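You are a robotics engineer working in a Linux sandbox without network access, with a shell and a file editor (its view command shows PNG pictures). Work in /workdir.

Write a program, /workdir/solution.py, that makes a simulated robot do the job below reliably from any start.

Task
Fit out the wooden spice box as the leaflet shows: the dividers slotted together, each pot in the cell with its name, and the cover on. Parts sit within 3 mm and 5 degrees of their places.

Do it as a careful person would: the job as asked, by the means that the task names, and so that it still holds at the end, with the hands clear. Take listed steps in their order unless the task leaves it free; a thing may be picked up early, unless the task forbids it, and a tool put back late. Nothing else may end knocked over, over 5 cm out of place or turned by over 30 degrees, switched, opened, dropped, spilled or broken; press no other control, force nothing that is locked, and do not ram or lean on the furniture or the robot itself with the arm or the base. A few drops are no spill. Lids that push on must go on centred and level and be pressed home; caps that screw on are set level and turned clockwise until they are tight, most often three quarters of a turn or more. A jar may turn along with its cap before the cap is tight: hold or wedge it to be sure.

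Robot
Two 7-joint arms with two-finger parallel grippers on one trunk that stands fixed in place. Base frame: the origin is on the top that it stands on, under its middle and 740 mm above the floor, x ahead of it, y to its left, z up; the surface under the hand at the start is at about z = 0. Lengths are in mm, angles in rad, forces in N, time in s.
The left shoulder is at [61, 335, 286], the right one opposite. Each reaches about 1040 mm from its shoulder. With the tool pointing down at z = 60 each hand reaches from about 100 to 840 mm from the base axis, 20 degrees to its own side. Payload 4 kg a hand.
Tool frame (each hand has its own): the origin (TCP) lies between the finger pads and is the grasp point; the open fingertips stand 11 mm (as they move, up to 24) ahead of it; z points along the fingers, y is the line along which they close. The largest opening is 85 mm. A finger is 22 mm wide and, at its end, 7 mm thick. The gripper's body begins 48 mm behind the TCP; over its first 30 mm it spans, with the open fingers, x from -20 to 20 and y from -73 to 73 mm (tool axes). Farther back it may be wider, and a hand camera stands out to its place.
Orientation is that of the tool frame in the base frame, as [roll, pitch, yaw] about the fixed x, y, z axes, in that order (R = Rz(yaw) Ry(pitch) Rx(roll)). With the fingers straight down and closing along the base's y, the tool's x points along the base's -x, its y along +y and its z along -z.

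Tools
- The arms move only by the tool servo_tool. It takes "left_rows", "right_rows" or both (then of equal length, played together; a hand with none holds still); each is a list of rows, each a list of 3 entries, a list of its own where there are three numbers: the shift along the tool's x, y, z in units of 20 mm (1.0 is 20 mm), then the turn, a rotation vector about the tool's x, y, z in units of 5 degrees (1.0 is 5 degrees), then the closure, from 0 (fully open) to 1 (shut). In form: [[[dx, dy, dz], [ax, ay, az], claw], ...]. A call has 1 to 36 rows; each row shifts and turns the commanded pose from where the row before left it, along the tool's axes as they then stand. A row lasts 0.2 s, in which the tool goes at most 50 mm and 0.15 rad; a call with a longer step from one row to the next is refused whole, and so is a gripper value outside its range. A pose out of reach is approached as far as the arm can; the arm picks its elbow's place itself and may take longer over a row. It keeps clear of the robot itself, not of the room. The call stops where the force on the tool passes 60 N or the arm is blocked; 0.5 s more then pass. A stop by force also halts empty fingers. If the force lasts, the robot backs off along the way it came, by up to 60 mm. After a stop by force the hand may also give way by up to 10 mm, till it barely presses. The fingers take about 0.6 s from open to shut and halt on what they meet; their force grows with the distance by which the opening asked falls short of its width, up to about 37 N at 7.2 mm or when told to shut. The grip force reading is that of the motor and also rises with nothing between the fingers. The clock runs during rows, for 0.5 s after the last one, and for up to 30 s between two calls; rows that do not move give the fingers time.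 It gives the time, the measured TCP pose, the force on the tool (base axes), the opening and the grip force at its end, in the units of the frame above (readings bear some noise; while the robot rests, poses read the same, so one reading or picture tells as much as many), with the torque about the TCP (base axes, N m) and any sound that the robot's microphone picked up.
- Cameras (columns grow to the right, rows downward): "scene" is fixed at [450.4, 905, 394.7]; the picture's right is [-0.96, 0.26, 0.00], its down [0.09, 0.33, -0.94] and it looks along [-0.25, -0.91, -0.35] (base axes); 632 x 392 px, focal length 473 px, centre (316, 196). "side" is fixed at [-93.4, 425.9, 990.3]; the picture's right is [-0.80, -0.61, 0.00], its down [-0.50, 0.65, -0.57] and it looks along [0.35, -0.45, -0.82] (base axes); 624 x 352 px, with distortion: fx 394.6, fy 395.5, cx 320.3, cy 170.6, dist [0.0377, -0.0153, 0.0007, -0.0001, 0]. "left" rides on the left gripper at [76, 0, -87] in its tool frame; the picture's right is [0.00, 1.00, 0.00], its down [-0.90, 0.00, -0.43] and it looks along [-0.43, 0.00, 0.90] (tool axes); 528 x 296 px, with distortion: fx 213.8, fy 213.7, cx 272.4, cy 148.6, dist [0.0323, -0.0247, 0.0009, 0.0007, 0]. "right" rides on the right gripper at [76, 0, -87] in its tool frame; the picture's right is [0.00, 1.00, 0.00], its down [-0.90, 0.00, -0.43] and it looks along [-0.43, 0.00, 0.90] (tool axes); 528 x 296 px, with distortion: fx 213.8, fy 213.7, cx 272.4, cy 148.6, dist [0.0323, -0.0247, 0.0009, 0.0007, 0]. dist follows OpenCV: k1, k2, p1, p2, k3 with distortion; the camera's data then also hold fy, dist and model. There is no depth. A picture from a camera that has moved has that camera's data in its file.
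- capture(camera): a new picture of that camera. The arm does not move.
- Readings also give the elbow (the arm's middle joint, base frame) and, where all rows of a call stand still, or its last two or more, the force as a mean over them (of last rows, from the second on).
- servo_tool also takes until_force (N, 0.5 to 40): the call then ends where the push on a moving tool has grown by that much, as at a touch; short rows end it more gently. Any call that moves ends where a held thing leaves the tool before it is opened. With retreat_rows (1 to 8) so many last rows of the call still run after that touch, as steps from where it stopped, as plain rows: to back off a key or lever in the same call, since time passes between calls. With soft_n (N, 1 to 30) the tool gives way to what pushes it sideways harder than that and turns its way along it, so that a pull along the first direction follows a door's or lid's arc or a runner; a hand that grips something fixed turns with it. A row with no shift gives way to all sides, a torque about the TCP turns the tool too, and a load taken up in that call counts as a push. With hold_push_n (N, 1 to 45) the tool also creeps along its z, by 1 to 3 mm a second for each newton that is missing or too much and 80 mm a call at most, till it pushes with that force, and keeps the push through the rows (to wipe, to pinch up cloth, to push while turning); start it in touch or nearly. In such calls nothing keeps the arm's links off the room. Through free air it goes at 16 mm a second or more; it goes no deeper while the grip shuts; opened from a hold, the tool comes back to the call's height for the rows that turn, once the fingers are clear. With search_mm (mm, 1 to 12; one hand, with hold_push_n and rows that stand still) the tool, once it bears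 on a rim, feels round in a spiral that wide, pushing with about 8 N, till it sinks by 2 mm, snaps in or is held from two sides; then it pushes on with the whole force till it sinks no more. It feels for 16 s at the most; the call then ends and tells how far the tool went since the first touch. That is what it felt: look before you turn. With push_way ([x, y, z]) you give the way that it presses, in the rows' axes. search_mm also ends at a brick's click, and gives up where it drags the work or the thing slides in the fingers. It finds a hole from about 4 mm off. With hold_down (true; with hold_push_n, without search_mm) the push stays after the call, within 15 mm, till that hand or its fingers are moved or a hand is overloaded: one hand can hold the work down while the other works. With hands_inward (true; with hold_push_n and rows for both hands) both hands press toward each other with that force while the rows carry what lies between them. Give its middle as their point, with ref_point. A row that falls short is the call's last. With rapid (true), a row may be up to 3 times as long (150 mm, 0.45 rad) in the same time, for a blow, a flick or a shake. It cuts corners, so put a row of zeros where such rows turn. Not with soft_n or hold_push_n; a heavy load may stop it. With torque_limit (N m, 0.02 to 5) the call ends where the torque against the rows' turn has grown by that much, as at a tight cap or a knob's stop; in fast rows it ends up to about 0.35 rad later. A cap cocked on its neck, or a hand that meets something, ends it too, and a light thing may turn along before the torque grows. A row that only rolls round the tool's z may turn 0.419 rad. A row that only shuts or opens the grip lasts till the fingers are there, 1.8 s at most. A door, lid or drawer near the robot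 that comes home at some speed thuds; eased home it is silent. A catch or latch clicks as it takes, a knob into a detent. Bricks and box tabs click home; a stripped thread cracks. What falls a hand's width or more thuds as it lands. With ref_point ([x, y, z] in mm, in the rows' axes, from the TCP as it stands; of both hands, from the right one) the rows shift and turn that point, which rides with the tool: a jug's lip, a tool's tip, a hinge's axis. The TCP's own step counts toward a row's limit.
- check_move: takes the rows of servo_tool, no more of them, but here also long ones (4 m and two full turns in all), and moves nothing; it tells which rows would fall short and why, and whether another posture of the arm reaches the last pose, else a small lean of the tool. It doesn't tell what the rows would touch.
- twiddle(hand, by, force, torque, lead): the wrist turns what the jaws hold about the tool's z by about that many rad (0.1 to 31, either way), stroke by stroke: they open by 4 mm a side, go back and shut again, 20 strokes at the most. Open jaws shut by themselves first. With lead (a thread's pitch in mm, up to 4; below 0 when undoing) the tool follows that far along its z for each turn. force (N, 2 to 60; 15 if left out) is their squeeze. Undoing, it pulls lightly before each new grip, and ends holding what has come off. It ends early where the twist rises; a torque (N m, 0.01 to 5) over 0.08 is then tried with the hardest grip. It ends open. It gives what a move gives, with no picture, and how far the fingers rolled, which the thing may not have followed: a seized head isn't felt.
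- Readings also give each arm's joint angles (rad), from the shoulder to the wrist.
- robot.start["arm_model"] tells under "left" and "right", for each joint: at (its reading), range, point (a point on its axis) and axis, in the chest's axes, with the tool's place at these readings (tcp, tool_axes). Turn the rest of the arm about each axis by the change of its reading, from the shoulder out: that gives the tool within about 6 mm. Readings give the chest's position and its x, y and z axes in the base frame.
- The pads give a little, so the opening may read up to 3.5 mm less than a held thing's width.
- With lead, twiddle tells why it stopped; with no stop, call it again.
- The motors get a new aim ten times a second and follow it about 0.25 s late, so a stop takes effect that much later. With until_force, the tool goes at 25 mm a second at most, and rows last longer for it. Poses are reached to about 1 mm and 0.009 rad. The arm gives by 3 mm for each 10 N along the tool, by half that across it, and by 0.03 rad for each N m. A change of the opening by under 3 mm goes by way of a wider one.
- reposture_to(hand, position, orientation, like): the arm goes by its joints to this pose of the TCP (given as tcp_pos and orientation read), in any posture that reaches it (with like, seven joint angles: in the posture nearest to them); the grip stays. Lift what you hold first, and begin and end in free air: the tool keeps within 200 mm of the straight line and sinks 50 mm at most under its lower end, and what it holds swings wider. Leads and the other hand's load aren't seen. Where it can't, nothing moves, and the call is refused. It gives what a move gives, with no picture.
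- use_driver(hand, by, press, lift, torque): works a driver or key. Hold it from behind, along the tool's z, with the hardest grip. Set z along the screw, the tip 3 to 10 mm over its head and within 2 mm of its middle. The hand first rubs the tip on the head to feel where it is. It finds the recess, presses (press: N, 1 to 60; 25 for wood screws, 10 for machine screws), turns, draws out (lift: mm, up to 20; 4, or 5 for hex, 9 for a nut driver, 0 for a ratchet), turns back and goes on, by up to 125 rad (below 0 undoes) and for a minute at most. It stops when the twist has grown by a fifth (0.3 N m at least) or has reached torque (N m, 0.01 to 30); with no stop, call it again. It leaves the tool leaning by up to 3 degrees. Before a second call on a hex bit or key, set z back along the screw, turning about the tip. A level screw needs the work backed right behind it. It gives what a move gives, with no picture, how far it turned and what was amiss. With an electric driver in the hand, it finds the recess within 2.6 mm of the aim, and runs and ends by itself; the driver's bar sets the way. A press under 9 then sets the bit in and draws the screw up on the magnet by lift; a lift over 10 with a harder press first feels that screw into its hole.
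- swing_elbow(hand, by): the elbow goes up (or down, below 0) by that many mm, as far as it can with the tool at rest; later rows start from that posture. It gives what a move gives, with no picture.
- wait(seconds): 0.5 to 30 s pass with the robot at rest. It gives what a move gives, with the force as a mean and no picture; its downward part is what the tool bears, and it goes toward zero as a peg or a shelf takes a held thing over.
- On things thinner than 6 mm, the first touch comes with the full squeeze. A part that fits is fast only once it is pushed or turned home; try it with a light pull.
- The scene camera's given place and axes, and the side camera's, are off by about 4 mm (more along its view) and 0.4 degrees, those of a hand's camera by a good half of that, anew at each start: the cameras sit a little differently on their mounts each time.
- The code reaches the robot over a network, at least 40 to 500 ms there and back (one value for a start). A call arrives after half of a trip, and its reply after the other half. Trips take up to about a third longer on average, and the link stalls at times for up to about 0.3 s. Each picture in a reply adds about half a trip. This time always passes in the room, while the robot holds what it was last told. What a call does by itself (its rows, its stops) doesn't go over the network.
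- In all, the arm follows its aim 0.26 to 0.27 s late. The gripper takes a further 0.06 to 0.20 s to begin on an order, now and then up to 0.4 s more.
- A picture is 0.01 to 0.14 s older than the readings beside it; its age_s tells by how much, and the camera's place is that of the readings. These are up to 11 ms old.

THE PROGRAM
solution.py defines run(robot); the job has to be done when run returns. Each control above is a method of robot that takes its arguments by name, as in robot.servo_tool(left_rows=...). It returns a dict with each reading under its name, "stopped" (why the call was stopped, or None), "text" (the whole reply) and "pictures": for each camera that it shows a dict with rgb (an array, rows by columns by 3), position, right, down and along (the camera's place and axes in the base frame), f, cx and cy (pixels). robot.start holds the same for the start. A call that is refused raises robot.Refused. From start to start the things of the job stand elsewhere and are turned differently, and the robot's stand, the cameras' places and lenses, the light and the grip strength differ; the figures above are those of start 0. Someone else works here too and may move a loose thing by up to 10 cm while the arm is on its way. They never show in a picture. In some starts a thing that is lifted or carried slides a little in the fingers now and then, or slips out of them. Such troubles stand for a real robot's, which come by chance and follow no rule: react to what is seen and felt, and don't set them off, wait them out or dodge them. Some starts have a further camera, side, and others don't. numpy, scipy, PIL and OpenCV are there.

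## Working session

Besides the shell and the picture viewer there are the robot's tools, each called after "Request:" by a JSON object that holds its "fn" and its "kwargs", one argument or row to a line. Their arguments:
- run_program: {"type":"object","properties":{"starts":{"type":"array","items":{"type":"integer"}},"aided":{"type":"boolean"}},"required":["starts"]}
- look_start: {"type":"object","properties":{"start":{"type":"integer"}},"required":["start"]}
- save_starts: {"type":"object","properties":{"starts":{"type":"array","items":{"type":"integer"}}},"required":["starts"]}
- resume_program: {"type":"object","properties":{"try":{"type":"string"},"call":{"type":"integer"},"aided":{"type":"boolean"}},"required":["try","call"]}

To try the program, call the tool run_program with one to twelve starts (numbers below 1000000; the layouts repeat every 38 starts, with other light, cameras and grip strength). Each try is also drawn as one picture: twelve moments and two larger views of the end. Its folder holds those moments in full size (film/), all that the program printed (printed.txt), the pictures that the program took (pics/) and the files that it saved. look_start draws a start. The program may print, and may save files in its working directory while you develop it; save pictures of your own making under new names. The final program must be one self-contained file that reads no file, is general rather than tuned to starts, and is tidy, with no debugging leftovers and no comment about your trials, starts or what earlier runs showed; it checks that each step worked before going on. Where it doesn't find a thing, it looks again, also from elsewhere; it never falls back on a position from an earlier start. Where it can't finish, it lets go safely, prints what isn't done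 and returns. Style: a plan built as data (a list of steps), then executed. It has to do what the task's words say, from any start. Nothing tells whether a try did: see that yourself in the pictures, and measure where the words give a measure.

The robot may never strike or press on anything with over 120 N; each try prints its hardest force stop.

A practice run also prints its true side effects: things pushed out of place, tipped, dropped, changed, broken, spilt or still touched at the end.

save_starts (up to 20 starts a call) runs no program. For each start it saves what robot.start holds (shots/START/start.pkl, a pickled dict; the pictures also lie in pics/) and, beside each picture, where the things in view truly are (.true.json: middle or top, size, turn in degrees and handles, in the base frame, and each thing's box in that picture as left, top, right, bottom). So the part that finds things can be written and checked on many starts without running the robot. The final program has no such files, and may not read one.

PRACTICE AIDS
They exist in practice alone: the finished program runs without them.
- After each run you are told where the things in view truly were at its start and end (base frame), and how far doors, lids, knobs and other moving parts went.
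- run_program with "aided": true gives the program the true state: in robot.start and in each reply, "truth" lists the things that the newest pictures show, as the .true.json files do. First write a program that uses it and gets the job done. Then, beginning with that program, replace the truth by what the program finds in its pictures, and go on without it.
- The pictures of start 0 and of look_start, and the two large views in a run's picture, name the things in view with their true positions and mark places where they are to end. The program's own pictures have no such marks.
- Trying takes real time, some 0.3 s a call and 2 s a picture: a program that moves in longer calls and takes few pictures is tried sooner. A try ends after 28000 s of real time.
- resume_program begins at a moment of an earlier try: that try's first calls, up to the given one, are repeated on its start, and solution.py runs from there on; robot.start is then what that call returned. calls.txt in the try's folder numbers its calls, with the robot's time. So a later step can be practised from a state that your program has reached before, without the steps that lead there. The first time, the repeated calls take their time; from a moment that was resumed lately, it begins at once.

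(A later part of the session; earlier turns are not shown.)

```bash
cd /workdir; sed -n 700,960p src/f_job.py
```

```text
        centre, fits = thing.middle, []

        def attempt(slip, freedom, bonus):
            thing.pose = axes @ slip @ inverse(axes) @ before
            share = fit(thing, views, others, freedom, (7, 4, 2.5, 2), axes)
            worth = merit(thing, share, views, others, centre) / 500 if glassy else share
            fits.append((worth + bonus, share, thing.pose))
            return share

        freedom, bonus, enough = (FIXED, 0.42, 0.45) if glassy else (IN_HAND, 0.03, 0.75)
        if attempt(np.eye(4), freedom, bonus) < enough:
            for x, z, angle in SLIPS:
                attempt(shift(x, 0, z) @ turn(y=angle * DEG), IN_HAND, 0)
        thing.pose = best_of(fits)[2]
        clearness, pose = read_label(self.held, thing.pose, view) if glassy else (0.0, None)
        if clearness > LEGIBLE:
            thing.pose = shift(*(thing.pose - pose)[:3, 3]) @ pose
        elif max(share for _, share, _ in fits) < 0.33:
            raise Trouble(f"the {self.held} sits askew in the fingers")
        self.grip = inverse(view.tool) @ thing.pose

    # -- setting down --
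    def line_up(self, place, height, tries=4):
        """Bring the held part to so high over its place in the box, by what the camera shows of both.

        Gives the height reached, or None if the part is too far off to be righted down there.
        """
        arm, thing = self.arm, self.things[self.held]
        foot = [0, 0, thing.shape.low[2]]
        for left in reversed(range(tries)):
            view = self.glance()
            if self.refine("box", view, (3, 2), least=0.6) < 0.25:
                return None
            self.check_hold(view)
            goal = shift(z=height) @ self.things["box"].pose @ place
            rotation = untwist(goal @ inverse(thing.pose))[3:]
            coarse = 1.5 * DEG if thing.kind in CELLS else 0.62 * GRID_RAD
            rotation = np.round(rotation / GRID_RAD) * GRID_RAD * (np.abs(rotation) > coarse)
            turned = shift(*view.tool[:3, 3]) @ turn(*rotation) @ shift(*-view.tool[:3, 3]) @ thing.pose
            error = carry(goal, foot) - carry(turned, foot)
            if np.linalg.norm(rotation) > 6 * DEG or np.linalg.norm(error[:2]) > 10:
                return None
            if not left or (np.abs(error[:2]).max() < 0.62 * GRID_MM and not rotation.any()):
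                return height - error[2]
            arm.step(np.round(error / GRID_MM) * GRID_MM, rotation, rows=1 + int(np.linalg.norm(rotation) / 0.05))

    def lower(self, height, handling):
        """Lower the held part from this height over its place; say whether it got there."""
        arm = self.arm
        arm.step([0, 0, 0], rest=2)
        level, free = arm.pose[2, 3] - height, arm.force
        for gate in handling.gates:
            way = np.round(level + gate - arm.pose[2, 3])
            arm.step([0, 0, way], rows=int(abs(way) / 2) + 1, rest=3)
            if (arm.force - free)[2] > 2.5:
                return False
        if arm.pose[2, 3] - level > 10:
            way = np.round(level + 3 - arm.pose[2, 3])
            arm.step([0, 0, way], rows=int(-way / 2.5) + 1, rest=0, until_force=handling.press)
        way = int(level - 6 - arm.pose[2, 3])
        arm.step([0, 0, way], rows=max(abs(way), 1), rest=0, until_force=handling.press)
        return arm.pose[2, 3] - level < handling.slack

    def approach(self, place):
        """Carry the held part over its place in the box and down to where it is lined up."""
        arm, name, box = self.arm, self.held, self.things["box"]
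        foot = (box.pose @ place)[2, 3] + self.things[name].shape.low[2]

        def over(height):
            return shift(z=height) @ box.pose @ place @ inverse(self.grip)

        for _ in range(4):
            self.tried = over(0)
            self.go(over(SAFE_Z + 15 - foot))
            view = self.glance()
            self.find("box", view)
            if arm.at(over(SAFE_Z + 15 - foot), 20, 6 * DEG):
                self.check_hold(view)
            if arm.at(over(SAFE_Z + 15 - foot), 20, 6 * DEG):
                break
        else:
            raise Trouble(f"the {name} doesn't get over its place")
        arm.slide(over(SAFE_Z - 20 - foot))
        way = untwist(inverse(arm.pose) @ over(HANDLING[KINDS[name]].aim))
        return not arm.send([way / 10] * 10 + [np.zeros(6)], until_force=6)

    def set_in(self, place):
        """Put the held part in its place in the box; if it meets something, try again a little to the side."""
        arm, handling, close = self.arm, HANDLING[KINDS[self.held]], False
        for x, y in ((0, 0), (0, 0), (0, 0), (0.8, 0), (-0.8, 0), (0, 0.8), (0, -0.8), (1.6, 0), (-1.6, 0)):
            close = close or self.approach(place)
            height = self.line_up(place @ shift(x, y), handling.aim) if close else None
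            close, top = height is not None, arm.pose[2, 3]
            if close and self.lower(height, handling):
                self.let_go()
                return
            arm.step([0, 0, np.round(top - arm.pose[2, 3]) if close else 45], rows=4)
        raise Trouble(f"the {self.held} doesn't go in")

    def set_aside(self, goal):
        """Put the held part down outside the box, or where the hand is if it doesn't get there."""
        arm = self.arm
        try:
            self.go(shift(z=SAFE_Z) @ goal @ inverse(self.grip))
            self.check_hold(self.glance())
            arm.slide(shift(z=SAFE_Z - 15) @ goal @ inverse(self.grip))
        except Trouble as trouble:
            print(trouble)
        height = (arm.pose @ self.grip - goal)[2, 3]
        if not arm.step([0, 0, 15 - height], rows=int(height / 6) + 1 if height < 200 else 34, rest=0, until_force=5):
            arm.step([0, 0, -30], rows=20, rest=0, until_force=5)
        if KINDS[self.held] in DIVIDER_HALF:    # it may topple or settle
            self.lost.append(self.held)
        self.let_go()

    def let_go(self):
        arm = self.arm
        self.things[self.held].pose, self.held = arm.pose @ self.grip, None
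        arm.release(self.handling.opening)
        arm.follow([arm.pose, arm.pose @ shift(z=-NEAR), shift(z=35) @ arm.pose @ shift(z=-NEAR)], 0.5)

    def sits(self, step):
        """See whether a part is in one of its places, and note it if so; a near thing takes a second look."""
        name, thing, box = step.name, self.things[step.name], self.things["box"]
        place = min(step.places, key=lambda place: np.abs(box.pose @ place - thing.pose)[:3, :3].sum())
        ends, offs = np.array([thing.shape.low, thing.shape.high, thing.shape.high * [1, -1, 1]]) * [1, 1, 0], []
        seen_before = self.placed.pop(name, None) is not None
        for second, strict in enumerate(np.array([0.7, 1.0]) * (1.15 if seen_before else 1)):
            view = (self.look_again(thing.middle, 170) if second or thing.kind in DIVIDER_HALF
                    else self.look_at(thing.middle, 170) if seen_before else self.arm.look())
            if name != "cover":
                self.find("box", view)
            if thing.kind in DIVIDER_HALF:
                thing.pose = box.pose @ place
                share = fit(thing, [view], self.others(name), IN_GUIDES, axes=thing.pose)
            else:
                share = self.refine(name, view, (6, 4, 2.5, 2))
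            if share < 0.4 or name in CELLS and read_label(name, thing.pose, view)[0] < LEGIBLE:
                continue
            offs.append(untwist(inverse(box.pose @ place) @ thing.pose))
            off = twist(np.mean(offs, 0))
            if (np.hypot(*off[:2, 3]) < (4 if name == "cover" else 2.1 * strict)
                    and abs(yaw_of(off)) < 3.2 * DEG * strict and np.abs(carry(off, ends)[:, 2]).max() < 2.5):
                self.placed[name] = place @ off if name in CELLS else place
                return True
        return False

    # -- the steps: each is one try, and says whether the part is in its place after it --
    def install(self, step):
        grip, goal = self.hover(step)
        if self.handling is SHUT:
            self.drag(step.name, grip, goal)
            return False
        self.pick_up(step.name, grip)
        if self.edgewise and self.arm in self.givers(step):
            goal = self.hand_over(step)
        if not any(np.allclose(goal, place) for place in step.places):
            self.set_aside(goal)
            return False
        self.set_in(goal)
        return self.sits(step)

    def look_over(self, step):
        """Check a part that was put in earlier, and put it right if it has moved."""
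        return self.sits(step) if step.name in self.placed else self.install(step)

    # -- when things go wrong --
    def recover(self):
        """Go up, and put down what is still in the hand."""
        arm = self.arm
        arm.step([0, 0, 0], rest=0)
        arm.step([0, 0, np.clip(SAFE_Z + 40 - arm.pose[2, 3], 0, 60)], rows=6)
        if self.held:
            self.set_aside(self.resting_place())

    def note_drop(self):
        """The held part is gone, and is likely to lie under the hand."""
        arm = self.arm
        print(f"the {self.held} is not between the fingers")
        self.things[self.held].pose = shift(*(arm.pose @ self.grip - self.origin)[:2, 3]) @ self.origin
        self.lost.append(self.held)
        if self.tried is not None and arm.at(self.tried, 25, 10 * DEG):         # the grip missed it
            self.failed.append(self.tried)
        self.held = arm.load = arm.width = None
        arm.opening = self.handling.opening

    def attempt(self, action, *details):
        """Do something, and note what goes wrong; a picture on which the arithmetic fails is trouble like any other."""
        try:
            return action(*details)
        except Dropped:
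            self.note_drop()
        except (Trouble, self.robot.Refused, ValueError, IndexError, cv2.error) as trouble:
            print(trouble)
            if isinstance(trouble, Lost):
                self.lost.append(trouble.name)
            elif self.tried is not None:
                self.failed.append(self.tried)

    def try_step(self, step):
        if self.table is None:
            self.survey()
        while self.lost:
            self.seek(self.lost.pop())
        return step.action(self, step)

    def carry_out(self, step, tries=20):
        """Do a step, starting afresh after trouble; say whether it is done."""
        self.tried, self.failed, self.drags = None, [], []
        for count in range(1, tries + 1):
            if not self.held and self.attempt(self.try_step, step):
                return True
            self.attempt(self.recover)
            if count % 3 == 0 and self.table and step.name not in self.lost:
                self.lost.append(step.name)
        return False

    def rise(self):
        """Bring both hands from wherever they start to above everything."""
        for side in ("right", "left"):
            self.arm = self.arms[side]
            self.attempt(self.arm.go_home)

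    def stand_clear(self):
        for arm in (self.partner(self.arm), self.arm):
            self.attempt(self.park, arm)


# ---------------------------------------------------------------------------------------------
# The plan: the parts in the leaflet's order, each with its possible poses in the box's frame
# ---------------------------------------------------------------------------------------------
class Step(namedtuple("Step", "action name places")):
    def __str__(self):
        return f"{self.action.__name__.replace('_', ' ')} the {self.name}"


def either_way(x, y, z, yaw):
    return [flat(x, y, z, yaw), flat(x, y, z, yaw + np.pi)]


PLAN = [Step(Job.install, "long divider", either_way(0, 0, SLOT_Z, 0)),
        Step(Job.install, "left divider", either_way(-CROSSING, 0, SLOT_Z, np.pi / 2)),
        Step(Job.install, "right divider", either_way(CROSSING, 0, SLOT_Z, np.pi / 2)),
        *[Step(Job.install, name, [shift(*cell, FLOOR_Z)]) for name, cell in CELLS.items()],
        *[Step(Job.look_over, name, [shift(*cell, FLOOR_Z)]) for name, cell in CELLS.items()],
        Step(Job.install, "cover", either_way(0, 0, SHOULDER_Z, 0))]


def run(robot):
    job = Job(robot)
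    job.rise()
    undone = list(PLAN)
    while undone and job.carry_out(undone[0]):
        print("Done:", undone.pop(0))
    job.stand_clear()
    for step in undone:
        print("Not done:", step)
```

```bash
cd /workdir; cat src/e_arm.py
```

```text
# ---------------------------------------------------------------------------------------------
# Room to move: solids measured against a hand made of balls
# ---------------------------------------------------------------------------------------------
def capsule(start, end, radius):
    """The distance function of a rod with round ends."""
    start, along = np.array(start, float), np.subtract(end, start)

    def distance(points):
        share = np.clip((points - start) @ along / (along @ along), 0, 1)
        return np.linalg.norm(points - start - share[..., None] * along, axis=-1) - radius
    return distance


def wall(normal, offset):
    return lambda points: offset - points @ np.array(normal, float)


def hand_balls(gap):
    """Fingers, links, body, camera and wrist as rows of x, y, z, radius, margins included."""
    tip = fingertip(gap)
    balls = [(x, side * (gap / 2 + r), tip - back, r)
             for side in (-1, 1) for x in (-7.5, 0, 7.5)
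             for back, r in ((4, 4), (10, 4.5), (17, 5.5), (25, 7), (34, 9))]
    balls += [(0, side * (gap / 2 + out), z, 24)
              for side in (-1, 1) for out, z in ((10, -42), (14, -60), (0, -75))]
    balls += [(0, 0, -70, 26), (0, 0, -105, 48), (0, 0, -145, 58), (0, 0, -200, 56),
              (0, 0, -255, 56), (0, 0, -310, 64)]
    balls += [(84, 0, -100, 34), (55, 0, -125, 34), (-45, 0, -130, 32),
              (55, -25, -175, 34), (55, 25, -175, 34)]
    return np.array(balls, float)


# ---------------------------------------------------------------------------------------------
# An arm
# ---------------------------------------------------------------------------------------------
OPEN = 85.0
ROW_MM, ROW_RAD, MAX_ROWS = 45.0, 0.14, 34
GRID_MM, GRID_RAD = 1.0, 0.5 * DEG              # the finest steps that the arm takes
SAFE_Z = 85.0                                   # nothing loose on the table is higher
HIGH_Z = 330.0                                  # from here up, an arm may change its posture
CAMERA_AT = np.array([76.0, 0.0, -87.0])
HOMES = {"left": pointing_down((300, 100, 430), 90 * DEG), "right": pointing_down((350, -524, 430), 90 * DEG)}


class Arm:
    def __init__(self, robot, side):
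        self.robot, self.side = robot, side
        self.reading = robot.start
        self.opening = OPEN
        self.load = self.width = None           # balls round what is held, in the tool frame, and how wide it is
        self.eye = Eye()
        model = robot.start["arm_model"][side]
        points = np.vstack([model["point"], model["tcp"]]) + robot.start["chest position"]
        self.shoulder = np.r_[points[0, :2], points[1, 2]]
        links = np.diff(points[[1, 3, 5, 7]], axis=0)
        self.upper, self.fore, self.hand = np.linalg.norm(links, axis=1)
        self.signs = np.ones(7)
        self.signs[::2] = np.sign((np.array(model["axis"])[::2] * np.vstack([[0, 0, 1], links])).sum(1))

    # -- readings --
    @property
    def pose(self):
        pose = shift(*self.reading[self.side + "_tcp_pos"])
        pose[:3, :3] = Rotation.from_euler("xyz", self.reading[self.side + "_orientation"]).as_matrix()
        return pose

    @property
    def gap(self):
        return self.reading[self.side + "_finger_gap"]

    @property
    def force(self):
        return np.array(self.reading[self.side + "_ft_force"])

    @property
    def angles(self):
        return np.array(self.reading[self.side + "_joint angles"])

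    @property
    def wound(self):
        """Whether the shoulder or the wrist has turned over, or the roll is at its end."""
        return min(self.angles[[1, 5]]) < -0.3 or (np.abs(self.angles[[2, 4, 6]]) > [1.25, 1.9, 2.98]).any()

    def holds(self, width):
        return 0.4 < self.gap / width < 1.8

    def solids(self, pose=None, margin=0):
        """This arm, as it stands or at a pose, as something that the other one has to keep away from."""
        elbow = self.reading[self.side + "_elbow"] if pose is None else self.elbow(self.wrist(pose))
        pose = self.pose if pose is None else pose
        return [capsule(start, end, radius + margin) for start, end, radius in (
            (self.shoulder, elbow, 65), (elbow, self.wrist(pose), 65), (self.wrist(pose), carry(pose, [0, 0, -40]), 80),
            (carry(pose, CAMERA_AT), carry(pose, [0, 0, -150]), 45))]

    # -- kinematics, with the elbow up --
    def wrist(self, pose):
        return pose[..., :3, 3] - self.hand * pose[..., :3, 2]

    def bearing(self, point):
        return np.arctan2(point[..., 1] - self.shoulder[1], point[..., 0] - self.shoulder[0])

    def bend(self, wrist):
        """Shoulder and elbow angles that bring the wrist to these points."""
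        out = wrist - self.shoulder
        span = np.linalg.norm(out, axis=-1)
        elbow = np.arccos(np.clip((span ** 2 - self.upper ** 2 - self.fore ** 2)
                                  / (2 * self.upper * self.fore), -1, 1))
        lift = np.arccos(out[..., 2] / span) - np.arctan2(self.fore * np.sin(elbow),
                                                          self.upper + self.fore * np.cos(elbow))
        return lift, elbow

    def elbow(self, wrist):
        lift = self.bend(wrist)[0][..., None]
        outward = unit((wrist - self.shoulder) * [1, 1, 0])
        return self.shoulder + self.upper * (np.sin(lift) * outward + np.cos(lift) * [0, 0, 1])

    def wrist_angles(self, poses):
        """The forearm's turn, the fold between it and the tool, and the tool's roll."""
        wrist = self.wrist(poses)
        ahead, aside = unit(wrist - self.elbow(wrist)), unit(np.cross([0, 0, 1], wrist - self.shoulder))
        rest = np.stack([np.cross(aside, ahead), aside, ahead], -2) @ poses[..., :3, :3]
        return (np.arctan2(rest[..., 1, 2], rest[..., 0, 2]), np.arccos(np.clip(rest[..., 2, 2], -1, 1)),
                np.arctan2(-rest[..., 2, 1], rest[..., 2, 0]))

    def roll(self, poses):
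        """The tool's roll from the middle of its range, counted as a turn about the upward vertical."""
        return -self.wrist_angles(poses)[2]

    def joints(self, pose):
        wrist = self.wrist(pose)
        lift, elbow = self.bend(wrist)
        return self.signs * [self.bearing(wrist), lift, 0, elbow, *self.wrist_angles(pose)]

    def reaches(self, poses, spare=0.0):
        """Which of these poses keep the joints short of their ends and the wrist bent, with so much to spare."""
        wrist = self.wrist(poses)
        elbow, (forearm, fold, roll) = self.bend(wrist)[1], self.wrist_angles(poses)
        return ((elbow > 0.35 + spare) & (elbow < 2.5 - spare / 3) & (fold > 0.2 + spare / 2) & (fold < 1.98 - spare)
                & (np.abs(self.bearing(wrist)) < 2.0 - spare) & (np.abs(forearm) < 1.7 - 2 * spare)
                & (np.abs(roll) < 2.95 - 2.5 * spare))

    @property
    def balls(self):
        return np.vstack([hand_balls(self.gap), self.load]) if self.width else hand_balls(self.gap)

    def room(self, poses, solids, balls):
        """The least clearance from the solids of these balls and the forearm at each pose."""
        centres = np.einsum("nij,kj->nki", poses[:, :3, :3], balls[:, :3]) + poses[:, None, :3, 3]
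        wrist = self.wrist(poses)
        forearm = [wrist + share * (self.elbow(wrist) - wrist) for share in (0.3, 0.65, 1.0)]
        centres = np.concatenate([centres, np.stack(forearm, 1)], 1)
        radii = np.r_[balls[:, 3], 60, 60, 70]
        return np.min([(solid(centres) - radii).min(1) for solid in solids], axis=0)

    def costs(self, stations, solids, gap, least=0.0):
        """How awkward it is to pass each column of these poses; infinite without the least room."""
        costs = np.full(len(stations[0]), np.inf)
        able = np.all([self.reaches(poses, 0.12) for poses in stations], 0)
        room = np.full(len(costs), np.inf)
        for poses in stations:
            if able.any():
                room[able] = np.minimum(room[able], self.room(poses[able], solids, hand_balls(gap)))
                able &= room > least
        poses = stations[0][able]
        lean, elbow = np.arccos(np.clip(-poses[:, 2, 2], -1, 1)), self.bend(self.wrist(poses))[1]
        _, fold, roll = self.wrist_angles(poses)
        costs[able] = (8 * lean + 0.1 * roll ** 2 + np.interp(room[able], [-10, 0, 10], [20, 1.5, 0])
                       + 3 * np.maximum(np.abs(elbow - 1.5) - 0.7, 0) + 3 * np.maximum(0.45 - fold, 0))
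        return costs

    # -- paths --
    def sweep(self, start, end, round_base):
        """Poses from start to end, straight or round the arm's base, turning the way the wrist can."""
        ends = []
        for pose in (start, end):
            wrist, (yaw, swing) = self.wrist(pose), yaw_and_swing(pose)
            bearing = self.bearing(wrist)
            place = [bearing, np.hypot(*(wrist - self.shoulder)[:2]), pose[2, 3]] if round_base else pose[:3, 3]
            rough = bearing + np.pi + self.roll(pose)
            ends.append(np.r_[place, rough + wrap(yaw - rough), swing])
        poses = []
        for state in np.linspace(*ends, 25):
            pose = flat(*state[:4]) @ DOWN @ turn(*state[4:])
            if round_base:
                pose[:2, 3] = (self.shoulder[:2] + self.hand * pose[:2, 2]
                               + state[1] * np.array([np.cos(state[0]), np.sin(state[0])]))
            poses.append(pose)
        return poses

    def route(self, start, end, solids):
        """The lowest clear path between two poses that passes over all loose things, or None."""
        balls = self.balls
        ends = self.room(np.array([start, end]), solids, balls)
        lowest = np.array([(carry(pose, balls[:, :3])[:, 2] - balls[:, 3]).min() for pose in (start, end)])
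        for height in SAFE_Z + np.array([0, 30, 70, 120, 180, 250]):
            rise, fall = np.maximum(height - lowest, 0)
            for round_base in (False, True):
                poses = np.array([shift(z=z) @ start for z in np.linspace(0, rise, 8)]
                                 + self.sweep(shift(z=rise) @ start, shift(z=fall) @ end, round_base)
                                 + [shift(z=z) @ end for z in np.linspace(fall, 0, 8)])
                offsets = poses[:, None, :3, 3] - [start[:3, 3], end[:3, 3]]
                aside, away = np.linalg.norm(offsets[..., :2], axis=-1), np.linalg.norm(offsets, axis=-1).min(1)
                needed = np.minimum(12, (ends - 1 + 0.15 * np.maximum(aside - 40, 0)).min(1))
                if (self.room(poses, solids, balls) >= needed).all() and self.reaches(poses[away > 25]).all():
                    return poses
        return None

    def detour(self, start, end, solids):
        """A clear path by way of a pose in free air, or None."""
        rng = np.random.default_rng(0)
        choices = self.sweep(start, end, True)[::12]
        choices += [pointing_down(pose[:3, 3], heading(pose)) for pose in (start, end)]
        for spread, near in zip(np.linspace(20, 200, 100), itertools.cycle(choices)):
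            via = shift(*rng.normal(0, spread, 2), max(190 - near[2, 3], 0) + rng.uniform(0, 80)) @ near
            if self.costs([via[None]], solids, self.gap)[0] < np.inf:
                legs = self.route(start, via, solids), self.route(via, end, solids)
                if legs[0] is not None and legs[1] is not None:
                    return np.concatenate(legs)
        return None

    # -- moves --
    def rows(self, steps):
        claw = float(np.clip(1 - self.opening / OPEN, 0, 1))
        return [[(step[:3] / 20).tolist(), (step[3:] / (5 * DEG)).tolist(), claw] for step in steps]

    def send(self, steps, **options):
        """Play steps given in the tool's axes; return why the call was stopped, if it was."""
        self.reading = self.robot.servo_tool(**{self.side + "_rows": self.rows(steps)}, **options)
        if self.width and not self.holds(self.width):
            raise Dropped
        return self.reading["stopped"]

    @staticmethod
    def paced(poses, speed):
        """Steps along the poses that keep within a row's limits and start and end gently."""
        parts = np.array([untwist(inverse(a) @ b) for a, b in zip(poses, poses[1:])])
        effort = np.r_[0, np.cumsum(1e-9 + np.maximum(np.linalg.norm(parts[:, :3], axis=1) / ROW_MM,
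                                                      np.linalg.norm(parts[:, 3:], axis=1) / ROW_RAD))]
        count = int(np.ceil(effort[-1] / speed)) + 1
        pace = np.minimum(np.minimum(np.arange(count), np.arange(count)[::-1]) + 1, 2)
        marks = [poses[0]]
        for at in np.cumsum(pace) / pace.sum() * effort[-1]:
            k = min(np.searchsorted(effort, at) - 1, len(parts) - 1)
            marks.append(poses[k] @ twist(parts[k] * (at - effort[k]) / (effort[k + 1] - effort[k])))
        return [untwist(inverse(a) @ b) for a, b in zip(marks, marks[1:])]

    def follow(self, poses, speed=1.0):
        steps = self.paced(poses, speed) + [np.zeros(6)]
        for first in range(0, len(steps), MAX_ROWS):
            stopped = self.send(steps[first:first + MAX_ROWS])
            if stopped:
                raise Trouble(f"the {self.side} arm was stopped: {stopped}")

    def at(self, pose, mm=8.0, angle=2.5 * DEG):
        return alike(pose, self.pose, mm, angle)

    def go(self, pose, solids):
        """Travel through free air to a pose, and see that the arm gets there in its usual posture."""
        for attempt in range(3):
            if self.pose[2, 3] > HIGH_Z and abs(self.angles[2]) > 0.3:
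                self.straighten(self.pose)
            poses = self.route(self.pose, pose, solids)
            if poses is None:
                poses = self.detour(self.pose, pose, solids)
            if poses is None:
                raise Trouble(f"the {self.side} arm has no clear way")
            self.follow(poses, 0.8 if self.width else 1.0)
            sag = self.elbow(self.wrist(self.pose))[2] - self.reading[self.side + "_elbow"][2]
            if sag > 45 and self.angles[1] > 0:
                self.reading = self.robot.swing_elbow(hand=self.side, by=float(sag))
            if self.at(pose) and (attempt or not self.wound):
                return
            if self.wound:
                self.go_home()
        raise Trouble(f"the {self.side} arm fell short")

    def go_home(self):
        """From any posture: straight up, in toward the shoulder, and by the joints to the arm's home."""
        start = self.pose
        raised = shift(z=max(HIGH_Z - start[2, 3], 0)) @ start
        out = raised[:2, 3] - self.shoulder[:2]
        self.follow([start, raised, shift(*-unit(out) * max(np.hypot(*out) - 350, 0), 380 - raised[2, 3]) @ raised])
        self.straighten(HOMES[self.side])

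    def slide(self, pose, speed=0.6):
        """Go straight to a nearby pose."""
        self.follow([self.pose, pose], speed)

    def step(self, way, rotation=(0, 0, 0), rows=1, rest=1, **options):
        """Shift and turn the tool, along the base's axes, in equal rows; then stand still for some."""
        into = self.pose[:3, :3].T
        return self.send([np.r_[into @ way, into @ rotation] / rows] * rows + [np.zeros(6)] * rest, **options)

    def feel(self, way, force):
        """Go gently by a shift and a turn in the tool's axes; say whether something was met."""
        rows = min(int(np.linalg.norm(way[:3]) / 4) + 1, MAX_ROWS)
        return bool(self.send([way / rows] * rows + [np.zeros(6)], until_force=force))

    def straighten(self, pose):
        """Go by the joints to a pose in free air, with the elbow up and the wrist unwound, if there is a way."""
        for swing in (-100.0, -100.0, 300.0):
            try:
                self.reading = self.robot.reposture_to(
                    hand=self.side, position=pose[:3, 3].tolist(), like=self.joints(pose).tolist(),
                    orientation=Rotation.from_matrix(pose[:3, :3]).as_euler("xyz").tolist())
                return
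            except self.robot.Refused:
                self.reading = self.robot.swing_elbow(hand=self.side, by=swing)

    def set_opening(self, opening):
        self.opening = opening
        self.send([np.zeros(6)])

    def release(self, opening):
        self.load = self.width = None
        self.set_opening(opening)

    def look(self):
        return View(self.robot.capture(camera=self.side)["pictures"][self.side], self.eye, self.pose, self.gap)
```

```bash
cd /workdir; cat src/a_head.py src/b_shapes.py
```

```text
"""Fit out the spice box: slot the dividers in, set the six pots in their cells, put the cover on.

Everything is found with the hand cameras. Poses are 4 x 4 matrices in the base frame, lengths
are in mm and angles in rad. The job is the list PLAN at the end of this file.
"""
import copy
import itertools
from collections import namedtuple

import cv2
import numpy as np
from scipy.ndimage import gaussian_filter1d, maximum_filter
from scipy.optimize import linear_sum_assignment
from scipy.spatial.distance import cdist
from scipy.spatial.transform import Rotation

# ---------------------------------------------------------------------------------------------
# The parts. The frames of the box, the cover and the pots lie in the middle of their undersides,
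# that of a divider in its very middle; x runs along the long side or the lettering.
# ---------------------------------------------------------------------------------------------
BOX_OUTER, BOX_LIP, BOX_INNER = (103.8, 71.8), (98.25, 66.25), (94.1, 62.1)     # half sizes
FLOOR_Z, SHOULDER_Z, GUIDE_Z, LIP_Z = 8.5, 30.7, 33.7, 37.7
DOT_RADIUS, DOT_OFFSET = 12.2, -0.95
DIVIDER_HEIGHT, DIVIDER_THICKNESS, NOTCH, CROSSING = 25.6, 4.0, 5.8, 32.0
DIVIDER_HALF = {"long": 93.2, "short": 61.2}
NOTCHES = {"long": ((-CROSSING, CROSSING), 1), "short": ((0,), -1)}     # cut from the upper edge (1) or the lower
BOARD_Z, BOARD_HALF = 12.0, {"divider board": (225.0, 80.0), "jar board": (125.0, 85.0)}
RACK_Z, SLOT_Z = BOARD_Z + DIVIDER_HEIGHT / 2, FLOOR_Z + DIVIDER_HEIGHT / 2     # of a divider's middle
POT_RADIUS, JAR_RADIUS, WINDOW_RADIUS = 24.5, 23.8, 20.9
POT_HEIGHT, LID_HEIGHT = 47.5, 11.3
COVER_TOP, COVER_WINDOW, COVER_INNER = (103.4, 71.4), (88.3, 56.4), (99.5, 67.2)
COVER_BAR, COVER_HEIGHT, COVER_REST = 8.85, 34.0, 7.0           # it may rest on the edge of a board
KNOB_RADIUS, KNOB_FOOT, KNOB_TOP = 10.8, 45.0, 57.2
LEAFLET_HALF, LEAFLET_SLOPE, LEAFLET_LEAN = 210.0, 306.0, np.radians(30)
CELLS = {"turmeric": (-64.0, 32.0), "chilli": (0.0, 32.0), "cardamom": (64.0, 32.0),
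         "salt": (-64.0, -32.0), "mustard": (0.0, -32.0), "cumin": (64.0, -32.0)}
LETTERING = {"turmeric": (30.7, 4.0), "chilli": (30.3, 6.7), "cardamom": (31.0, 3.8),      # width and height
             "salt": (26.2, 7.5), "mustard": (30.5, 4.5), "cumin": (30.5, 6.7)}


class Trouble(Exception):
    """A step did not go as planned."""


class Lost(Trouble):
    """A thing has to be looked for."""

    def __init__(self, name):
        super().__init__(f"the {name} is not in sight")
        self.name = name


class Dropped(Exception):
    """The fingers don't hold what they should."""


# ---------------------------------------------------------------------------------------------
# Geometry
# ---------------------------------------------------------------------------------------------
DEG = np.pi / 180
DOWN = np.diag([-1.0, 1.0, -1.0, 1.0])


def shift(x=0.0, y=0.0, z=0.0):
    pose = np.eye(4)
    pose[:3, 3] = x, y, z
    return pose


def turn(x=0.0, y=0.0, z=0.0):
    pose = np.eye(4)
    pose[:3, :3] = cv2.Rodrigues(np.array([x, y, z], float))[0]
    return pose


def twist(six):
    """The pose of a shift and a rotation vector."""
    return shift(*six[:3]) @ turn(*six[3:])


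def untwist(pose):
    return np.r_[pose[:3, 3], Rotation.from_matrix(pose[:3, :3]).as_rotvec()]


def inverse(pose):
    return np.linalg.inv(pose)


def carry(pose, points):
    return np.asarray(points, float) @ pose[:3, :3].T + pose[:3, 3]


def unit(vectors):
    return vectors / (np.linalg.norm(vectors, axis=-1, keepdims=True) + 1e-12)


def wrap(angle):
    return (angle + np.pi) % (2 * np.pi) - np.pi


def yaw_of(pose):
    return np.arctan2(pose[1, 0], pose[0, 0])


def tilt_of(pose):
    return np.arccos(np.clip(pose[2, 2], -1, 1))


def slope_and_roll(pose):
    """What is left of an orientation without its yaw: a turn about y, and one about x after it."""
    return turn(y=-np.arcsin(np.clip(pose[2, 0], -1, 1))), turn(x=np.arctan2(pose[2, 1], pose[2, 2]))


def askew(pose):
    """By how much a pose is rolled about its x from the nearest quarter turn."""
    return wrap(4 * np.arctan2(pose[2, 1], pose[2, 2])) / 4


def flat(x, y, z, yaw):
    return shift(x, y, z) @ turn(z=yaw)


def pointing_down(point, yaw, lean=0.0):
    """A tool pose; a positive lean swings the fingers toward the camera's side."""
    return flat(*point, yaw) @ DOWN @ turn(y=lean)


def heading(tool):
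    """The turn about the vertical of one or more tool poses, which may lean."""
    return np.arctan2(-tool[..., 1, 0] - tool[..., 0, 1], tool[..., 1, 1] - tool[..., 0, 0])


def yaw_and_swing(tool):
    """Split a tool's orientation into its turn about the vertical and its lean."""
    yaw = heading(tool)
    return yaw, untwist(DOWN @ turn(z=-yaw) @ tool)[3:]


def alike(one, other, mm, angle):
    error = untwist(inverse(one) @ other)
    return np.linalg.norm(error[:3]) < mm and np.linalg.norm(error[3:]) < angle


def grid(*axes):
    return np.stack(np.meshgrid(*axes, indexing="ij"), -1).reshape(-1, len(axes))


def best_of(entries):
    """Of tuples that begin with a score, the one with the highest."""
    return max(entries, key=lambda entry: entry[0])


# ---------------------------------------------------------------------------------------------
# Shapes: what the cameras should see, and what the hands must not hit
# ---------------------------------------------------------------------------------------------
MATERIALS = ["table", "board", "walnut", "beech", "paper", "brass", *CELLS]


def cuboid(material, x, y, z):
    return MATERIALS.index(material), False, np.array([x, y, z], float)


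def disc(material, radius, z, x=0.0, y=0.0):
    return MATERIALS.index(material), True, np.array([(x - radius, x + radius), (y - radius, y + radius), z])


def frame(material, outer, inner, z):
    """Four cuboids round a rectangular opening."""
    return ([cuboid(material, (-outer[0], outer[0]), sorted((s * inner[1], s * outer[1])), z) for s in (-1, 1)]
            + [cuboid(material, sorted((s * inner[0], s * outer[0])), (-inner[1], inner[1]), z) for s in (-1, 1)])


class Shape:
    """Cuboids and upright cylinders, square to the shape's own axes."""

    def __init__(self, solids):
        self.material, self.round, spans = map(np.array, zip(*solids))
        self.middle, self.half = spans.mean(-1), np.ptp(spans, axis=-1) / 2
        self.low, self.high = spans[..., 0].min(0), spans[..., 1].max(0)
        points, tangents = [], []
        for middle, half, is_round in zip(self.middle, self.half, self.round):
            if is_round:
                angles = np.linspace(0, 2 * np.pi, 40, endpoint=False)
                for end in (-1, 1)[int(half[2] < 1):]:
                    points += [middle + half * [np.cos(a), np.sin(a), end] for a in angles]
                    tangents += [[-np.sin(a), np.cos(a), 0] for a in angles]
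                continue
            for axis, ends in itertools.product(range(3), grid([-1, 1], [-1, 1])):
                count = max(int(half[axis] / 2), 2)
                shares = (np.arange(count) + 0.5) * 2 / count - 1
                points += [middle + half * np.insert(ends * 1.0, axis, share) for share in shares]
                tangents += [np.eye(3)[axis]] * count
        self.points, self.tangents = np.array(points), np.array(tangents)

    def edges(self, eye):
        """Points and directions of all edges, with the cylinders' outlines as seen from eye."""
        points, tangents = [self.points], [self.tangents]
        for middle, half in zip(self.middle[self.round], self.half[self.round]):
            out = (eye - middle)[:2]
            count = int(half[2] / 1.5)
            if count and np.hypot(*out) > half[0]:
                sides = np.arctan2(out[1], out[0]) + np.arccos(half[0] / np.hypot(*out)) * np.array([-1, 1])
                angle, share = grid(sides, (np.arange(count) + 0.5) * 2 / count - 1).T
                points.append(middle + half * np.c_[np.cos(angle), np.sin(angle), share])
                tangents.append(np.tile([0.0, 0.0, 1.0], (2 * count, 1)))
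        return np.vstack(points), np.vstack(tangents)

    def cast(self, eye, rays):
        """Where rays from eye first meet the shape: distance in ray lengths, material, flat faces' normal."""
        start = (eye - self.middle)[:, None]
        rays = np.where(np.abs(rays) < 1e-9, 1e-9, rays)
        centre, spread = -start / rays, self.half[:, None] / np.abs(rays)
        across = (rays[:, :2] ** 2).sum(-1)
        nearest = -(start[self.round, :, :2] * rays[:, :2]).sum(-1) / across
        chord = nearest ** 2 - ((start[self.round, :, :2] ** 2).sum(-1) - self.half[self.round, :1] ** 2) / across
        centre[self.round, :, :2] = nearest[..., None]
        spread[self.round, :, :2] = (np.sign(chord) * np.sqrt(np.abs(chord)))[..., None]
        enter = (centre - spread).max(-1)
        enter[(enter > (centre + spread).min(-1)) | (enter < 0)] = np.inf
        solid, each = enter.argmin(0), np.arange(len(rays))
        normal = -np.eye(3)[(centre - spread)[solid, each].argmax(-1)] * np.sign(rays)
        normal[self.round[solid], :2] = 0
        return enter[solid, each], self.material[solid], normal

    def distance(self, points):
        """How far points lie from the shape; far ones are measured from the cuboid round it."""
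        def beyond(over):
            return np.linalg.norm(np.maximum(over, 0), axis=-1) + np.minimum(over.max(-1), 0)
        rough = beyond(np.maximum(self.low - points, points - self.high))
        offset = points[rough < 70][:, None] - self.middle
        over = np.abs(offset) - self.half
        over[:, self.round, 0] = np.linalg.norm(offset[:, self.round, :2], axis=-1) - self.half[self.round, 0]
        over[:, self.round, 1] = -np.inf
        rough[rough < 70] = beyond(over).min(-1)
        return rough


def pot_solids(name, x=0.0, y=0.0, z=0.0):
    neck, top = z + POT_HEIGHT - LID_HEIGHT, z + POT_HEIGHT
    return [disc(name, JAR_RADIUS, (z, neck), x, y), disc("brass", POT_RADIUS, (neck, top), x, y),
            disc(name, WINDOW_RADIUS, (top, top + 0.1), x, y)]


def box_solids():
    solids = frame("walnut", BOX_OUTER, BOX_INNER, (0, SHOULDER_Z))
    solids += frame("walnut", BOX_LIP, BOX_INNER, (SHOULDER_Z, LIP_Z))
    long, wide = BOX_INNER
    solids.append(cuboid("paper", (-long, long), (-wide, wide), (0, FLOOR_Z)))
    solids += [disc(name, DOT_RADIUS, (FLOOR_Z, FLOOR_Z + 0.05), x, y + DOT_OFFSET)
               for name, (x, y) in CELLS.items() if name != "salt"]
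    for end, side in grid([-1, 1], [-1, 1]):
        beside = np.sort(side * np.array([2.5, 6.5]))
        solids.append(cuboid("beech", sorted((end * (long - 5), end * long)), beside, (FLOOR_Z, GUIDE_Z)))
        solids += [cuboid("beech", x + beside, sorted((end * (wide - 5), end * wide)), (FLOOR_Z, GUIDE_Z))
                   for x in (-CROSSING, CROSSING)]
    return solids


def divider_shape(half, notches, edge):
    thick = (-DIVIDER_THICKNESS / 2, DIVIDER_THICKNESS / 2)
    cuts = [x + side * NOTCH / 2 for x in notches for side in (-1, 1)]
    whole, notched = (sorted((0, side * DIVIDER_HEIGHT / 2)) for side in (-edge, edge))
    return Shape([cuboid("beech", (-half, half), thick, whole)]
                 + [cuboid("beech", x, thick, notched) for x in np.reshape([-half, *cuts, half], (-1, 2))])


def cover_shape():
    top = (COVER_HEIGHT - 5, COVER_HEIGHT)
    return Shape(frame("walnut", BOX_OUTER, COVER_INNER, (0, top[0]))
                 + frame("walnut", COVER_TOP, COVER_WINDOW, top)
                 + [cuboid("walnut", (-COVER_WINDOW[0], COVER_WINDOW[0]), (-COVER_BAR, COVER_BAR), top),
                    disc("brass", 7.5, (COVER_HEIGHT, KNOB_FOOT)),
                    disc("brass", KNOB_RADIUS, (KNOB_FOOT, KNOB_TOP))])


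SHAPES = {"box": Shape(box_solids()), "cover": cover_shape(),
          **{kind: divider_shape(half, *NOTCHES[kind]) for kind, half in DIVIDER_HALF.items()},
          "leaflet": Shape([cuboid("paper", (-LEAFLET_HALF, LEAFLET_HALF), (0, 2), (0, LEAFLET_SLOPE))]),
          "stand": Shape([cuboid("paper", (-LEAFLET_HALF, LEAFLET_HALF), (z * np.tan(LEAFLET_LEAN), 200), (0, z))
                          for z in (40, 120, 200)]),
          **{name: Shape([cuboid("board", (-x, x), (-y, y), (0, BOARD_Z))]) for name, (x, y) in BOARD_HALF.items()},
          **{name: Shape(pot_solids(name)) for name in CELLS}}


class Thing:
    def __init__(self, kind, pose):
        self.kind, self.pose, self.shape = kind, pose, SHAPES[kind]

    @property
    def middle(self):
        return carry(self.pose, (self.shape.low + self.shape.high) / 2)

    @property
    def corners(self):
        """The eight corners round each of its solids."""
        return carry(self.pose, self.shape.middle[:, None] + self.shape.half[:, None] * grid(*[(-1, 1)] * 3))

    def distance(self, points):
        return self.shape.distance(carry(inverse(self.pose), points))


def cast(things, eye, rays):
    """Distance, material, upward share of the normal and thing's number for each ray; -1 is no thing."""
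    depth, material = np.full(len(rays), np.inf), np.zeros(len(rays), int)
    upward, owner = np.ones(len(rays)), np.full(len(rays), -1)
    for number, thing in enumerate(things):
        start, ways = carry(inverse(thing.pose), eye), rays @ thing.pose[:3, :3]
        low, high = thing.shape.low, thing.shape.high
        miss = np.linalg.norm(np.cross(unit(ways), (low + high) / 2 - start), axis=-1)
        near = np.flatnonzero(miss < np.linalg.norm(high - low) / 2)
        if len(near):
            far, stuff, normal = thing.shape.cast(start, ways[near])
            first = far < depth[near]
            near = near[first]
            depth[near], material[near], owner[near] = far[first], stuff[first], number
            upward[near] = normal[first] @ thing.pose[2, :3]
    return depth, material, upward, owner
```

```bash
cd /workdir/tools; cat ed.py; cat p40.py; cat dryv.sh; ls -t | head -12; cat $(ls -t p*.py | head -1)
```

```text
"""edit helper: rep(file, old, new) / between(file, start, end, new)"""
def rep(f,old,new,n=1):
    p='/workdir/src/'+f; s=open(p).read(); assert s.count(old)>=1,('missing',old); assert n is None or s.count(old)==n,('count',s.count(old),old)
    open(p,'w').write(s.replace(old,new))
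def between(f,start,end,new):
    p='/workdir/src/'+f; s=open(p).read(); assert s.count(start)==1,('start',s.count(start),start); i=s.index(start); j=s.index(end,i+1) if end else len(s)
    open(p,'w').write(s[:i]+new+s[j:])
from rl import *
import types,sys
def stock(run,k=5):
    R=Run(run); J=Job(types.SimpleNamespace(start=R.start))
    ns=[m for m in R.pics if R.snap(m)['who'][-1]=='look_out'][:k]; V=[R.view(m) for m in ns]
    J.take_stock_of_pots=lambda *a:None; J.take_stock(V); return R,J,V
if __name__=='__main__':
    R,J,V=stock(sys.argv[1])
    known=list(J.things.values()); ch=J.table
    sc=ch.score(ANY_POT); gate=ch.mean('stuff',ring(10,30))
    for p in J.in_the_open(pot_places(ch,known))[:14]:
        i=np.linalg.norm(ch.places-p,axis=-1).argmin(); print(p,sc.ravel()[i].round(2))
    p=np.array([371,-515]); near=np.linalg.norm(ch.places-p,axis=-1)<15
    print('salt',sc[near].max(),gate[near].max(),[ch.mean(*part)[near].max().round(2) for part in ANY_POT])
    mosaic([cv2.cvtColor(v.raw,cv2.COLOR_RGB2BGR) for v in V[2:]]+[np.dstack([(255*V[3].looks_like('stuff')).astype(np.uint8)]*3)],2)
cd /workdir/tools; export OMP_NUM_THREADS=1; o=${1:-0}; (python3 -W ignore dry.py $(seq $o 2 $((o+37))) > ../tmp/d0.txt 2>&1 & python3 -W ignore dry.py $(seq $((o+1)) 2 $((o+37))) > ../tmp/d1.txt 2>&1; wait)
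cat ../tmp/d0.txt ../tmp/d1.txt | grep -v '^[0-9]* OK' | sort | uniq -c | cut -c1-200; echo OK: $(cat ../tmp/d?.txt | grep -c '^[0-9]* OK')
p44.py
p43.py
p42.py
unused.py
e42.py
e41.py
p41.py
p40.py
e40.py
p36.py
p35.py
dry.py
from p28 import *
J=job('034_start141',168); R=Run('034_start141'); a=J.arms['right']
for n in (167,169,170,172,174):
    a.reading=R.calls[n][2]; print(n,a.pose[:3,3],a.pose[:3,2].round(2),'room',a.room(a.pose[None],J.fixed,hand_balls(a.gap)).round(1))
g0,g1=R.snap(168)['grip'],R.snap(176)['grip']; u=untwist(inverse(g0)@g1); print('change in the pot frame',u[:3].round(1),(u[3:]/DEG).round(1))
import glob
for run in ('034_start133','034_start141','034_start122','034_start144','033_start108'):
    R=Run(run); J=job(run,R.pics[12])
    print(run,[ (s,J.arms[s].room(p[None],J.solids(),hand_balls(85)).round().item()) for s,p in [*PARKED.items(),*HOMES.items(),*LOOKOUTS[0],*LOOKOUTS[1]]])
```

```bash
cd /workdir/tools; cat dry.py | head -120; grep -n "def walls" -A28 ../src/d_search.py
```

```text
from lib import *
from truth import truth
import time,types,sys
class Fake:
    class Refused(Exception): pass
    def __init__(s,st):
        s.start=st; s.r=dict(st); s.job=None; s.rows=0; s.calls=0; s.pics=0; s.minroom=1e9
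    def servo_tool(s,left_rows=None,right_rows=None,until_force=None,hold_push_n=None):
        side='left' if left_rows else 'right'; a=s.job.arms[side]; a.reading=s.r; P=a.pose; stop=None; rows=left_rows or right_rows
        assert len(rows)<=36; s.rows+=len(rows); s.calls+=1
        for d,w,c in rows:
            d=np.array(d)*20; w=np.array(w)*5*DEG; assert np.linalg.norm(d)<=50 and np.linalg.norm(w)<=.15,(d,w)
            P=P@twist(np.r_[d,w]); j=s.job
            if until_force and j.held and (P[:3,:3]@d)[2]<0:
                t=j.things[j.held]; foot=carry(P@j.grip,[0,0,t.shape.low[2]]); foot[2]-=POT_RADIUS*np.sin(tilt_of(P@j.grip))*(t.kind in CELLS); inb=np.linalg.norm(foot[:2]-j.things['box'].pose[:2,3])<90
                if foot[2]<((SHOULDER_Z if t.kind=='cover' else FLOOR_Z) if inb else 0): stop='force'; break
        r=dict(s.r); r[side+'_tcp_pos']=P[:3,3]; r[side+'_orientation']=Rotation.from_matrix(P[:3,:3]).as_euler('xyz'); r['stopped']=stop
        r[side+'_elbow']=a.elbow(a.wrist(P)); r[side+'_finger_gap']=max(85*(1-c),(a.width or 4) if c==1 else 0); r[side+'_ft_force']=[0,0,0]; r[side+'_joint angles']=a.joints(P); s.r=r
        return r
    def reposture_to(s,hand,position,orientation,like):
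        a=s.job.arms[hand]; r=dict(s.r); r[hand+'_tcp_pos']=position; r[hand+'_orientation']=orientation; s.r=a.reading=r; r[hand+'_elbow']=a.elbow(a.wrist(a.pose)); r[hand+'_joint angles']=like; return r
def _look(a): a.robot.pics+=1; return types.SimpleNamespace(tool=a.pose)
Arm.look=_look
class Dry(Job):
    def sits(s,step):
        t=s.things[step.name]; b=s.things['box']
        if t.kind in DIVIDER_HALF: s.look_again(t.middle,170)
        if step.name in s.placed: s.look_at(t.middle,170)
        s.placed[step.name]=min(step.places,key=lambda p:np.abs(b.pose@p-t.pose)[:3,:3].sum()); t.pose=b.pose@s.placed[step.name]; return True
    def locate(s,n,v): pass
    def refine(s,*a,**k): return 1
    def check_hold(s,v):
        w=s.partner(s.arm); t=s.things[s.held]
        if t.kind in DIVIDER_HALF and w.at(PARKED[w.side]):
            s.post_watcher(); d=carry(w.pose,CAMERA_AT)-t.middle*[1,1,0]-[0,0,60]; s.log[-1]+='(%d,%.2f,%.2f)'%(np.linalg.norm(d),abs(unit(d)@t.pose[:3,1]),unit(d)[2])
    def calibrate(s,arm):
        if arm.eye.calibrated: return
        for h,sl,ro in ((200,.3,-1.5),(200,.75,0),(140,.35,0),(180,.3,1.5)): s.look_at(s.things['box'].middle,h,sl,ro,[arm])
        arm.eye.calibrated=True
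    def take_stock(s,views):
        if s.things: return
        T=s.T; sh=iter(['left divider','right divider']); rng=s.rng
        L=[t for t in T if 'leaflet' in t['name']][0]; F=tpose(L)@shift(y=-96.5); s.things['leaflet']=Thing('leaflet',F@turn(x=-LEAFLET_LEAN))
        a=round((L['yaw']+90)/45)*45*DEG; w=np.array([np.cos(a),np.sin(a),0]); v=np.cross(w,[0,0,1]); s.fixed+=[wall(w,w@F[:3,3]+215),wall(v,v@F[:3,3]+float(os.environ.get('SW',790))),Thing('stand',F).distance]
        for t in true_things(T):
            n={'long':'long divider'}.get(t.kind,t.kind) if t.kind!='short' else next(sh)
            if t.kind in CELLS and t.t['tilt']: t.pose=flat(*t.t['centre'],rng.uniform(0,6.3))@turn(y=t.t['tilt']*DEG)@shift(z=-POT_HEIGHT/2)@turn(z=rng.uniform(0,6.3))
            elif t.kind in CELLS: t.pose=t.pose@turn(z=rng.uniform(0,6.3))
            if t.kind in CELLS and not t.t['tilt'] and rng.uniform()<float(os.environ.get('INV',0)): t.pose=t.pose@shift(z=POT_HEIGHT)@DOWN
            if t.kind in CELLS and not t.t['tilt'] and rng.uniform()<float(os.environ.get('LAY',0)): t.pose=t.pose@shift(z=POT_RADIUS)@turn(y=90*DEG)@shift(z=-POT_HEIGHT/2)@turn(z=rng.uniform(0,6.3))
            s.things[n]=t
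        C=Chart([],(450,-110),(540,790),4); P=np.dstack([C.places,np.zeros(C.places.shape[:2])]); ok=(P@v<v@F[:3,3]+780)&(P@w<w@F[:3,3]+200)&(P@w>w@F[:3,3]-630)
        for t in T:
            l=np.abs(carry(inverse(tpose(t)),P)); ok&=~((l[...,0]<t['size'][0]/2)&(l[...,1]<t['size'][1]/2))
        C.maps['table',0]=ok*1.; s.table=C; s.boards=[Thing(t['name'],tpose(t)) for t in T if 'board' in t['name']]
        for n in CELLS: s.look_at(s.things[n].middle)
    def try_step(s,step):
        if s.table is None: s.survey()
        t=s.things.get(step.name)
        if os.environ.get('LIE') and t.kind in DIVIDER_HALF and not hasattr(t,'fell'):
            t.fell=1
            for _ in range(99):
                p=t.middle+s.rng.uniform(0,1)*(s.things['box'].middle-t.middle)+s.rng.normal(0,float(os.environ.get("SIG",40)),3); q=Thing(t.kind,flat(*p[:2],2,s.rng.uniform(0,6.3))@turn(x=s.rng.choice([-1,1])*np.pi/2))
                if min(so(q.corners.reshape(-1,3)).min() for so in s.solids(step.name)[3:])>12:
                    d=min(b.distance(q.corners.reshape(-1,3)).min() for b in s.boards); dm=max(b.distance(q.corners.reshape(-1,3)+[0,0,3]).max()<0 for b in s.boards)
                    if dm: q.pose=shift(z=12)@q.pose
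                    if dm or d>12: break
            t.pose=q.pose
        return super().try_step(step)
    def seek(s,n):
        t=s.things[n]; s.log.append('seek%s'%t.pose[:2,3].round(-1).astype(int).tolist())
    def hand_over(s,step):
        g=super().hand_over(step); s.log[-1]+='>%s@%s'%(s.arm.side[0],s.arm.pose[:3,3].round(-1).astype(int).tolist()); return g
    def drag(s,n,g,goal):
        s.log.append('DRAG%d'%np.linalg.norm((goal-s.things[n].pose)[:3,3])); super().drag(n,g,goal); s.lost.pop()
    def pick_up(s,name,grip):
        g=super().pick_up(name,grip); lean=np.degrees(np.arccos(-s.arm.pose[2,2]))
        s.log.append(name[:4]+':'+s.arm.side[0]+('/%d'%lean if lean>3 else '')); return g
    def set_aside(s,g): s.log[-1]+='*'; super().set_aside(g)
import os
if os.environ.get('WHY'):
  _r=Arm.route
  def route(a,s,e,S):
    p=_r(a,s,e,S)
    if p is None:
        print('NOROUTE',a.side,s[:3,3],s[:3,2],'roll %.1f'%a.roll(s),'->',e[:3,3],e[:3,2],'roll %.1f'%a.roll(e))
        for rb in(0,1):
            P=np.array([s]+a.sweep(shift(z=max(0,150-s[2,3]))@s,shift(z=max(0,150-e[2,3]))@e,rb)[::2]+[e]); R=np.array([a.room(P,[x],a.balls) for x in S])
            print('   ',a.reaches(P)*1,R.min(0).astype(int),R.argmin(0))
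    return p
  Arm.route=route
for n in map(int,sys.argv[1:]):
    R=Fake(pickle.load(open(f'/workdir/shots/{n%38}/start.pkl','rb'))); J=Dry(R); R.job=J; J.T=truth(n%38); J.rng=np.random.default_rng(n); J.log=[]; t0=time.time()
    J.rise(); ok=all(J.carry_out(st) for st in PLAN[:3 if os.environ.get('LIE') else 99]); J.stand_clear()
    print(n,'OK' if ok else 'FAIL',' '.join(J.log),'| %ds %d calls %d pics cpu %.0f'%(R.rows*.2+R.calls*.8,R.calls,R.pics,time.time()-t0),flush=True)
105:def walls(chart, foot):
106-    """The walls where the table ends behind the leaflet and to its right."""
107-    ground = cv2.erode((chart.map("ground", 0) > 0.8).astype(np.uint8), np.ones((5, 5), np.uint8))
108-    places = np.c_[chart.places[ground > 0], np.zeros(ground.sum())]
109-    places = places[(places - foot[:3, 3]) @ foot[:3, 1] < 330]
110-    ways = [(foot @ turn(z=angle))[:3, 1] for angle in np.arange(-8, 8.1, 0.5) * DEG]
111-    back = min(ways, key=lambda way: np.percentile(places @ way, 99.9) - np.mean(places @ way))
112-    return [(way, np.percentile(places @ way, 99.9)) for way in (back, np.cross(back, [0, 0, 1]))]
113-
114-
115-def agreement(thing, view, others, centre):
116-    """By how many square mm, as far off as centre, the colours suit the other things better with this one added."""
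117-    corners = carry(inverse(view.camera), thing.corners).reshape(-1, 3)
118-    depth = carry(inverse(view.camera), centre)[2]
119-    spots = (corners[:, :2] * depth / np.maximum(corners[:, 2:], 20)).clip(-1.3 * depth, 1.3 * depth)
120-    points = carry(view.camera, grid(*[np.arange(axis.min(), axis.max() + 1, 1.5) for axis in spots.T], [depth]))
121-    _, material, _, owner = cast([thing, *others], view.origin, points - view.origin)
122-    points, material = points[owner == 0], material[owner == 0]
123-    if not len(points):
124-        return 0.0
125-    rgb, seen = view.sample(view.rgb, points)
126-    tone, both = tones(rgb), np.stack([material, cast(others, view.origin, points - view.origin)[1]])
127-    suits = np.where(both == 0, background(tone), (1 - background(tone) + likeness(tone, both)) / 2)
128-    return (seen * (suits[0] - suits[1])).sum() * 1.5 ** 2
129-
130-
131-def merit(thing, share, views, others, centre):
132-    """What speaks for a fitted pose: its colours, and the share of its edges that were found."""
133-    return np.mean([agreement(thing, view, others, centre) for view in views]) + 500 * share
```

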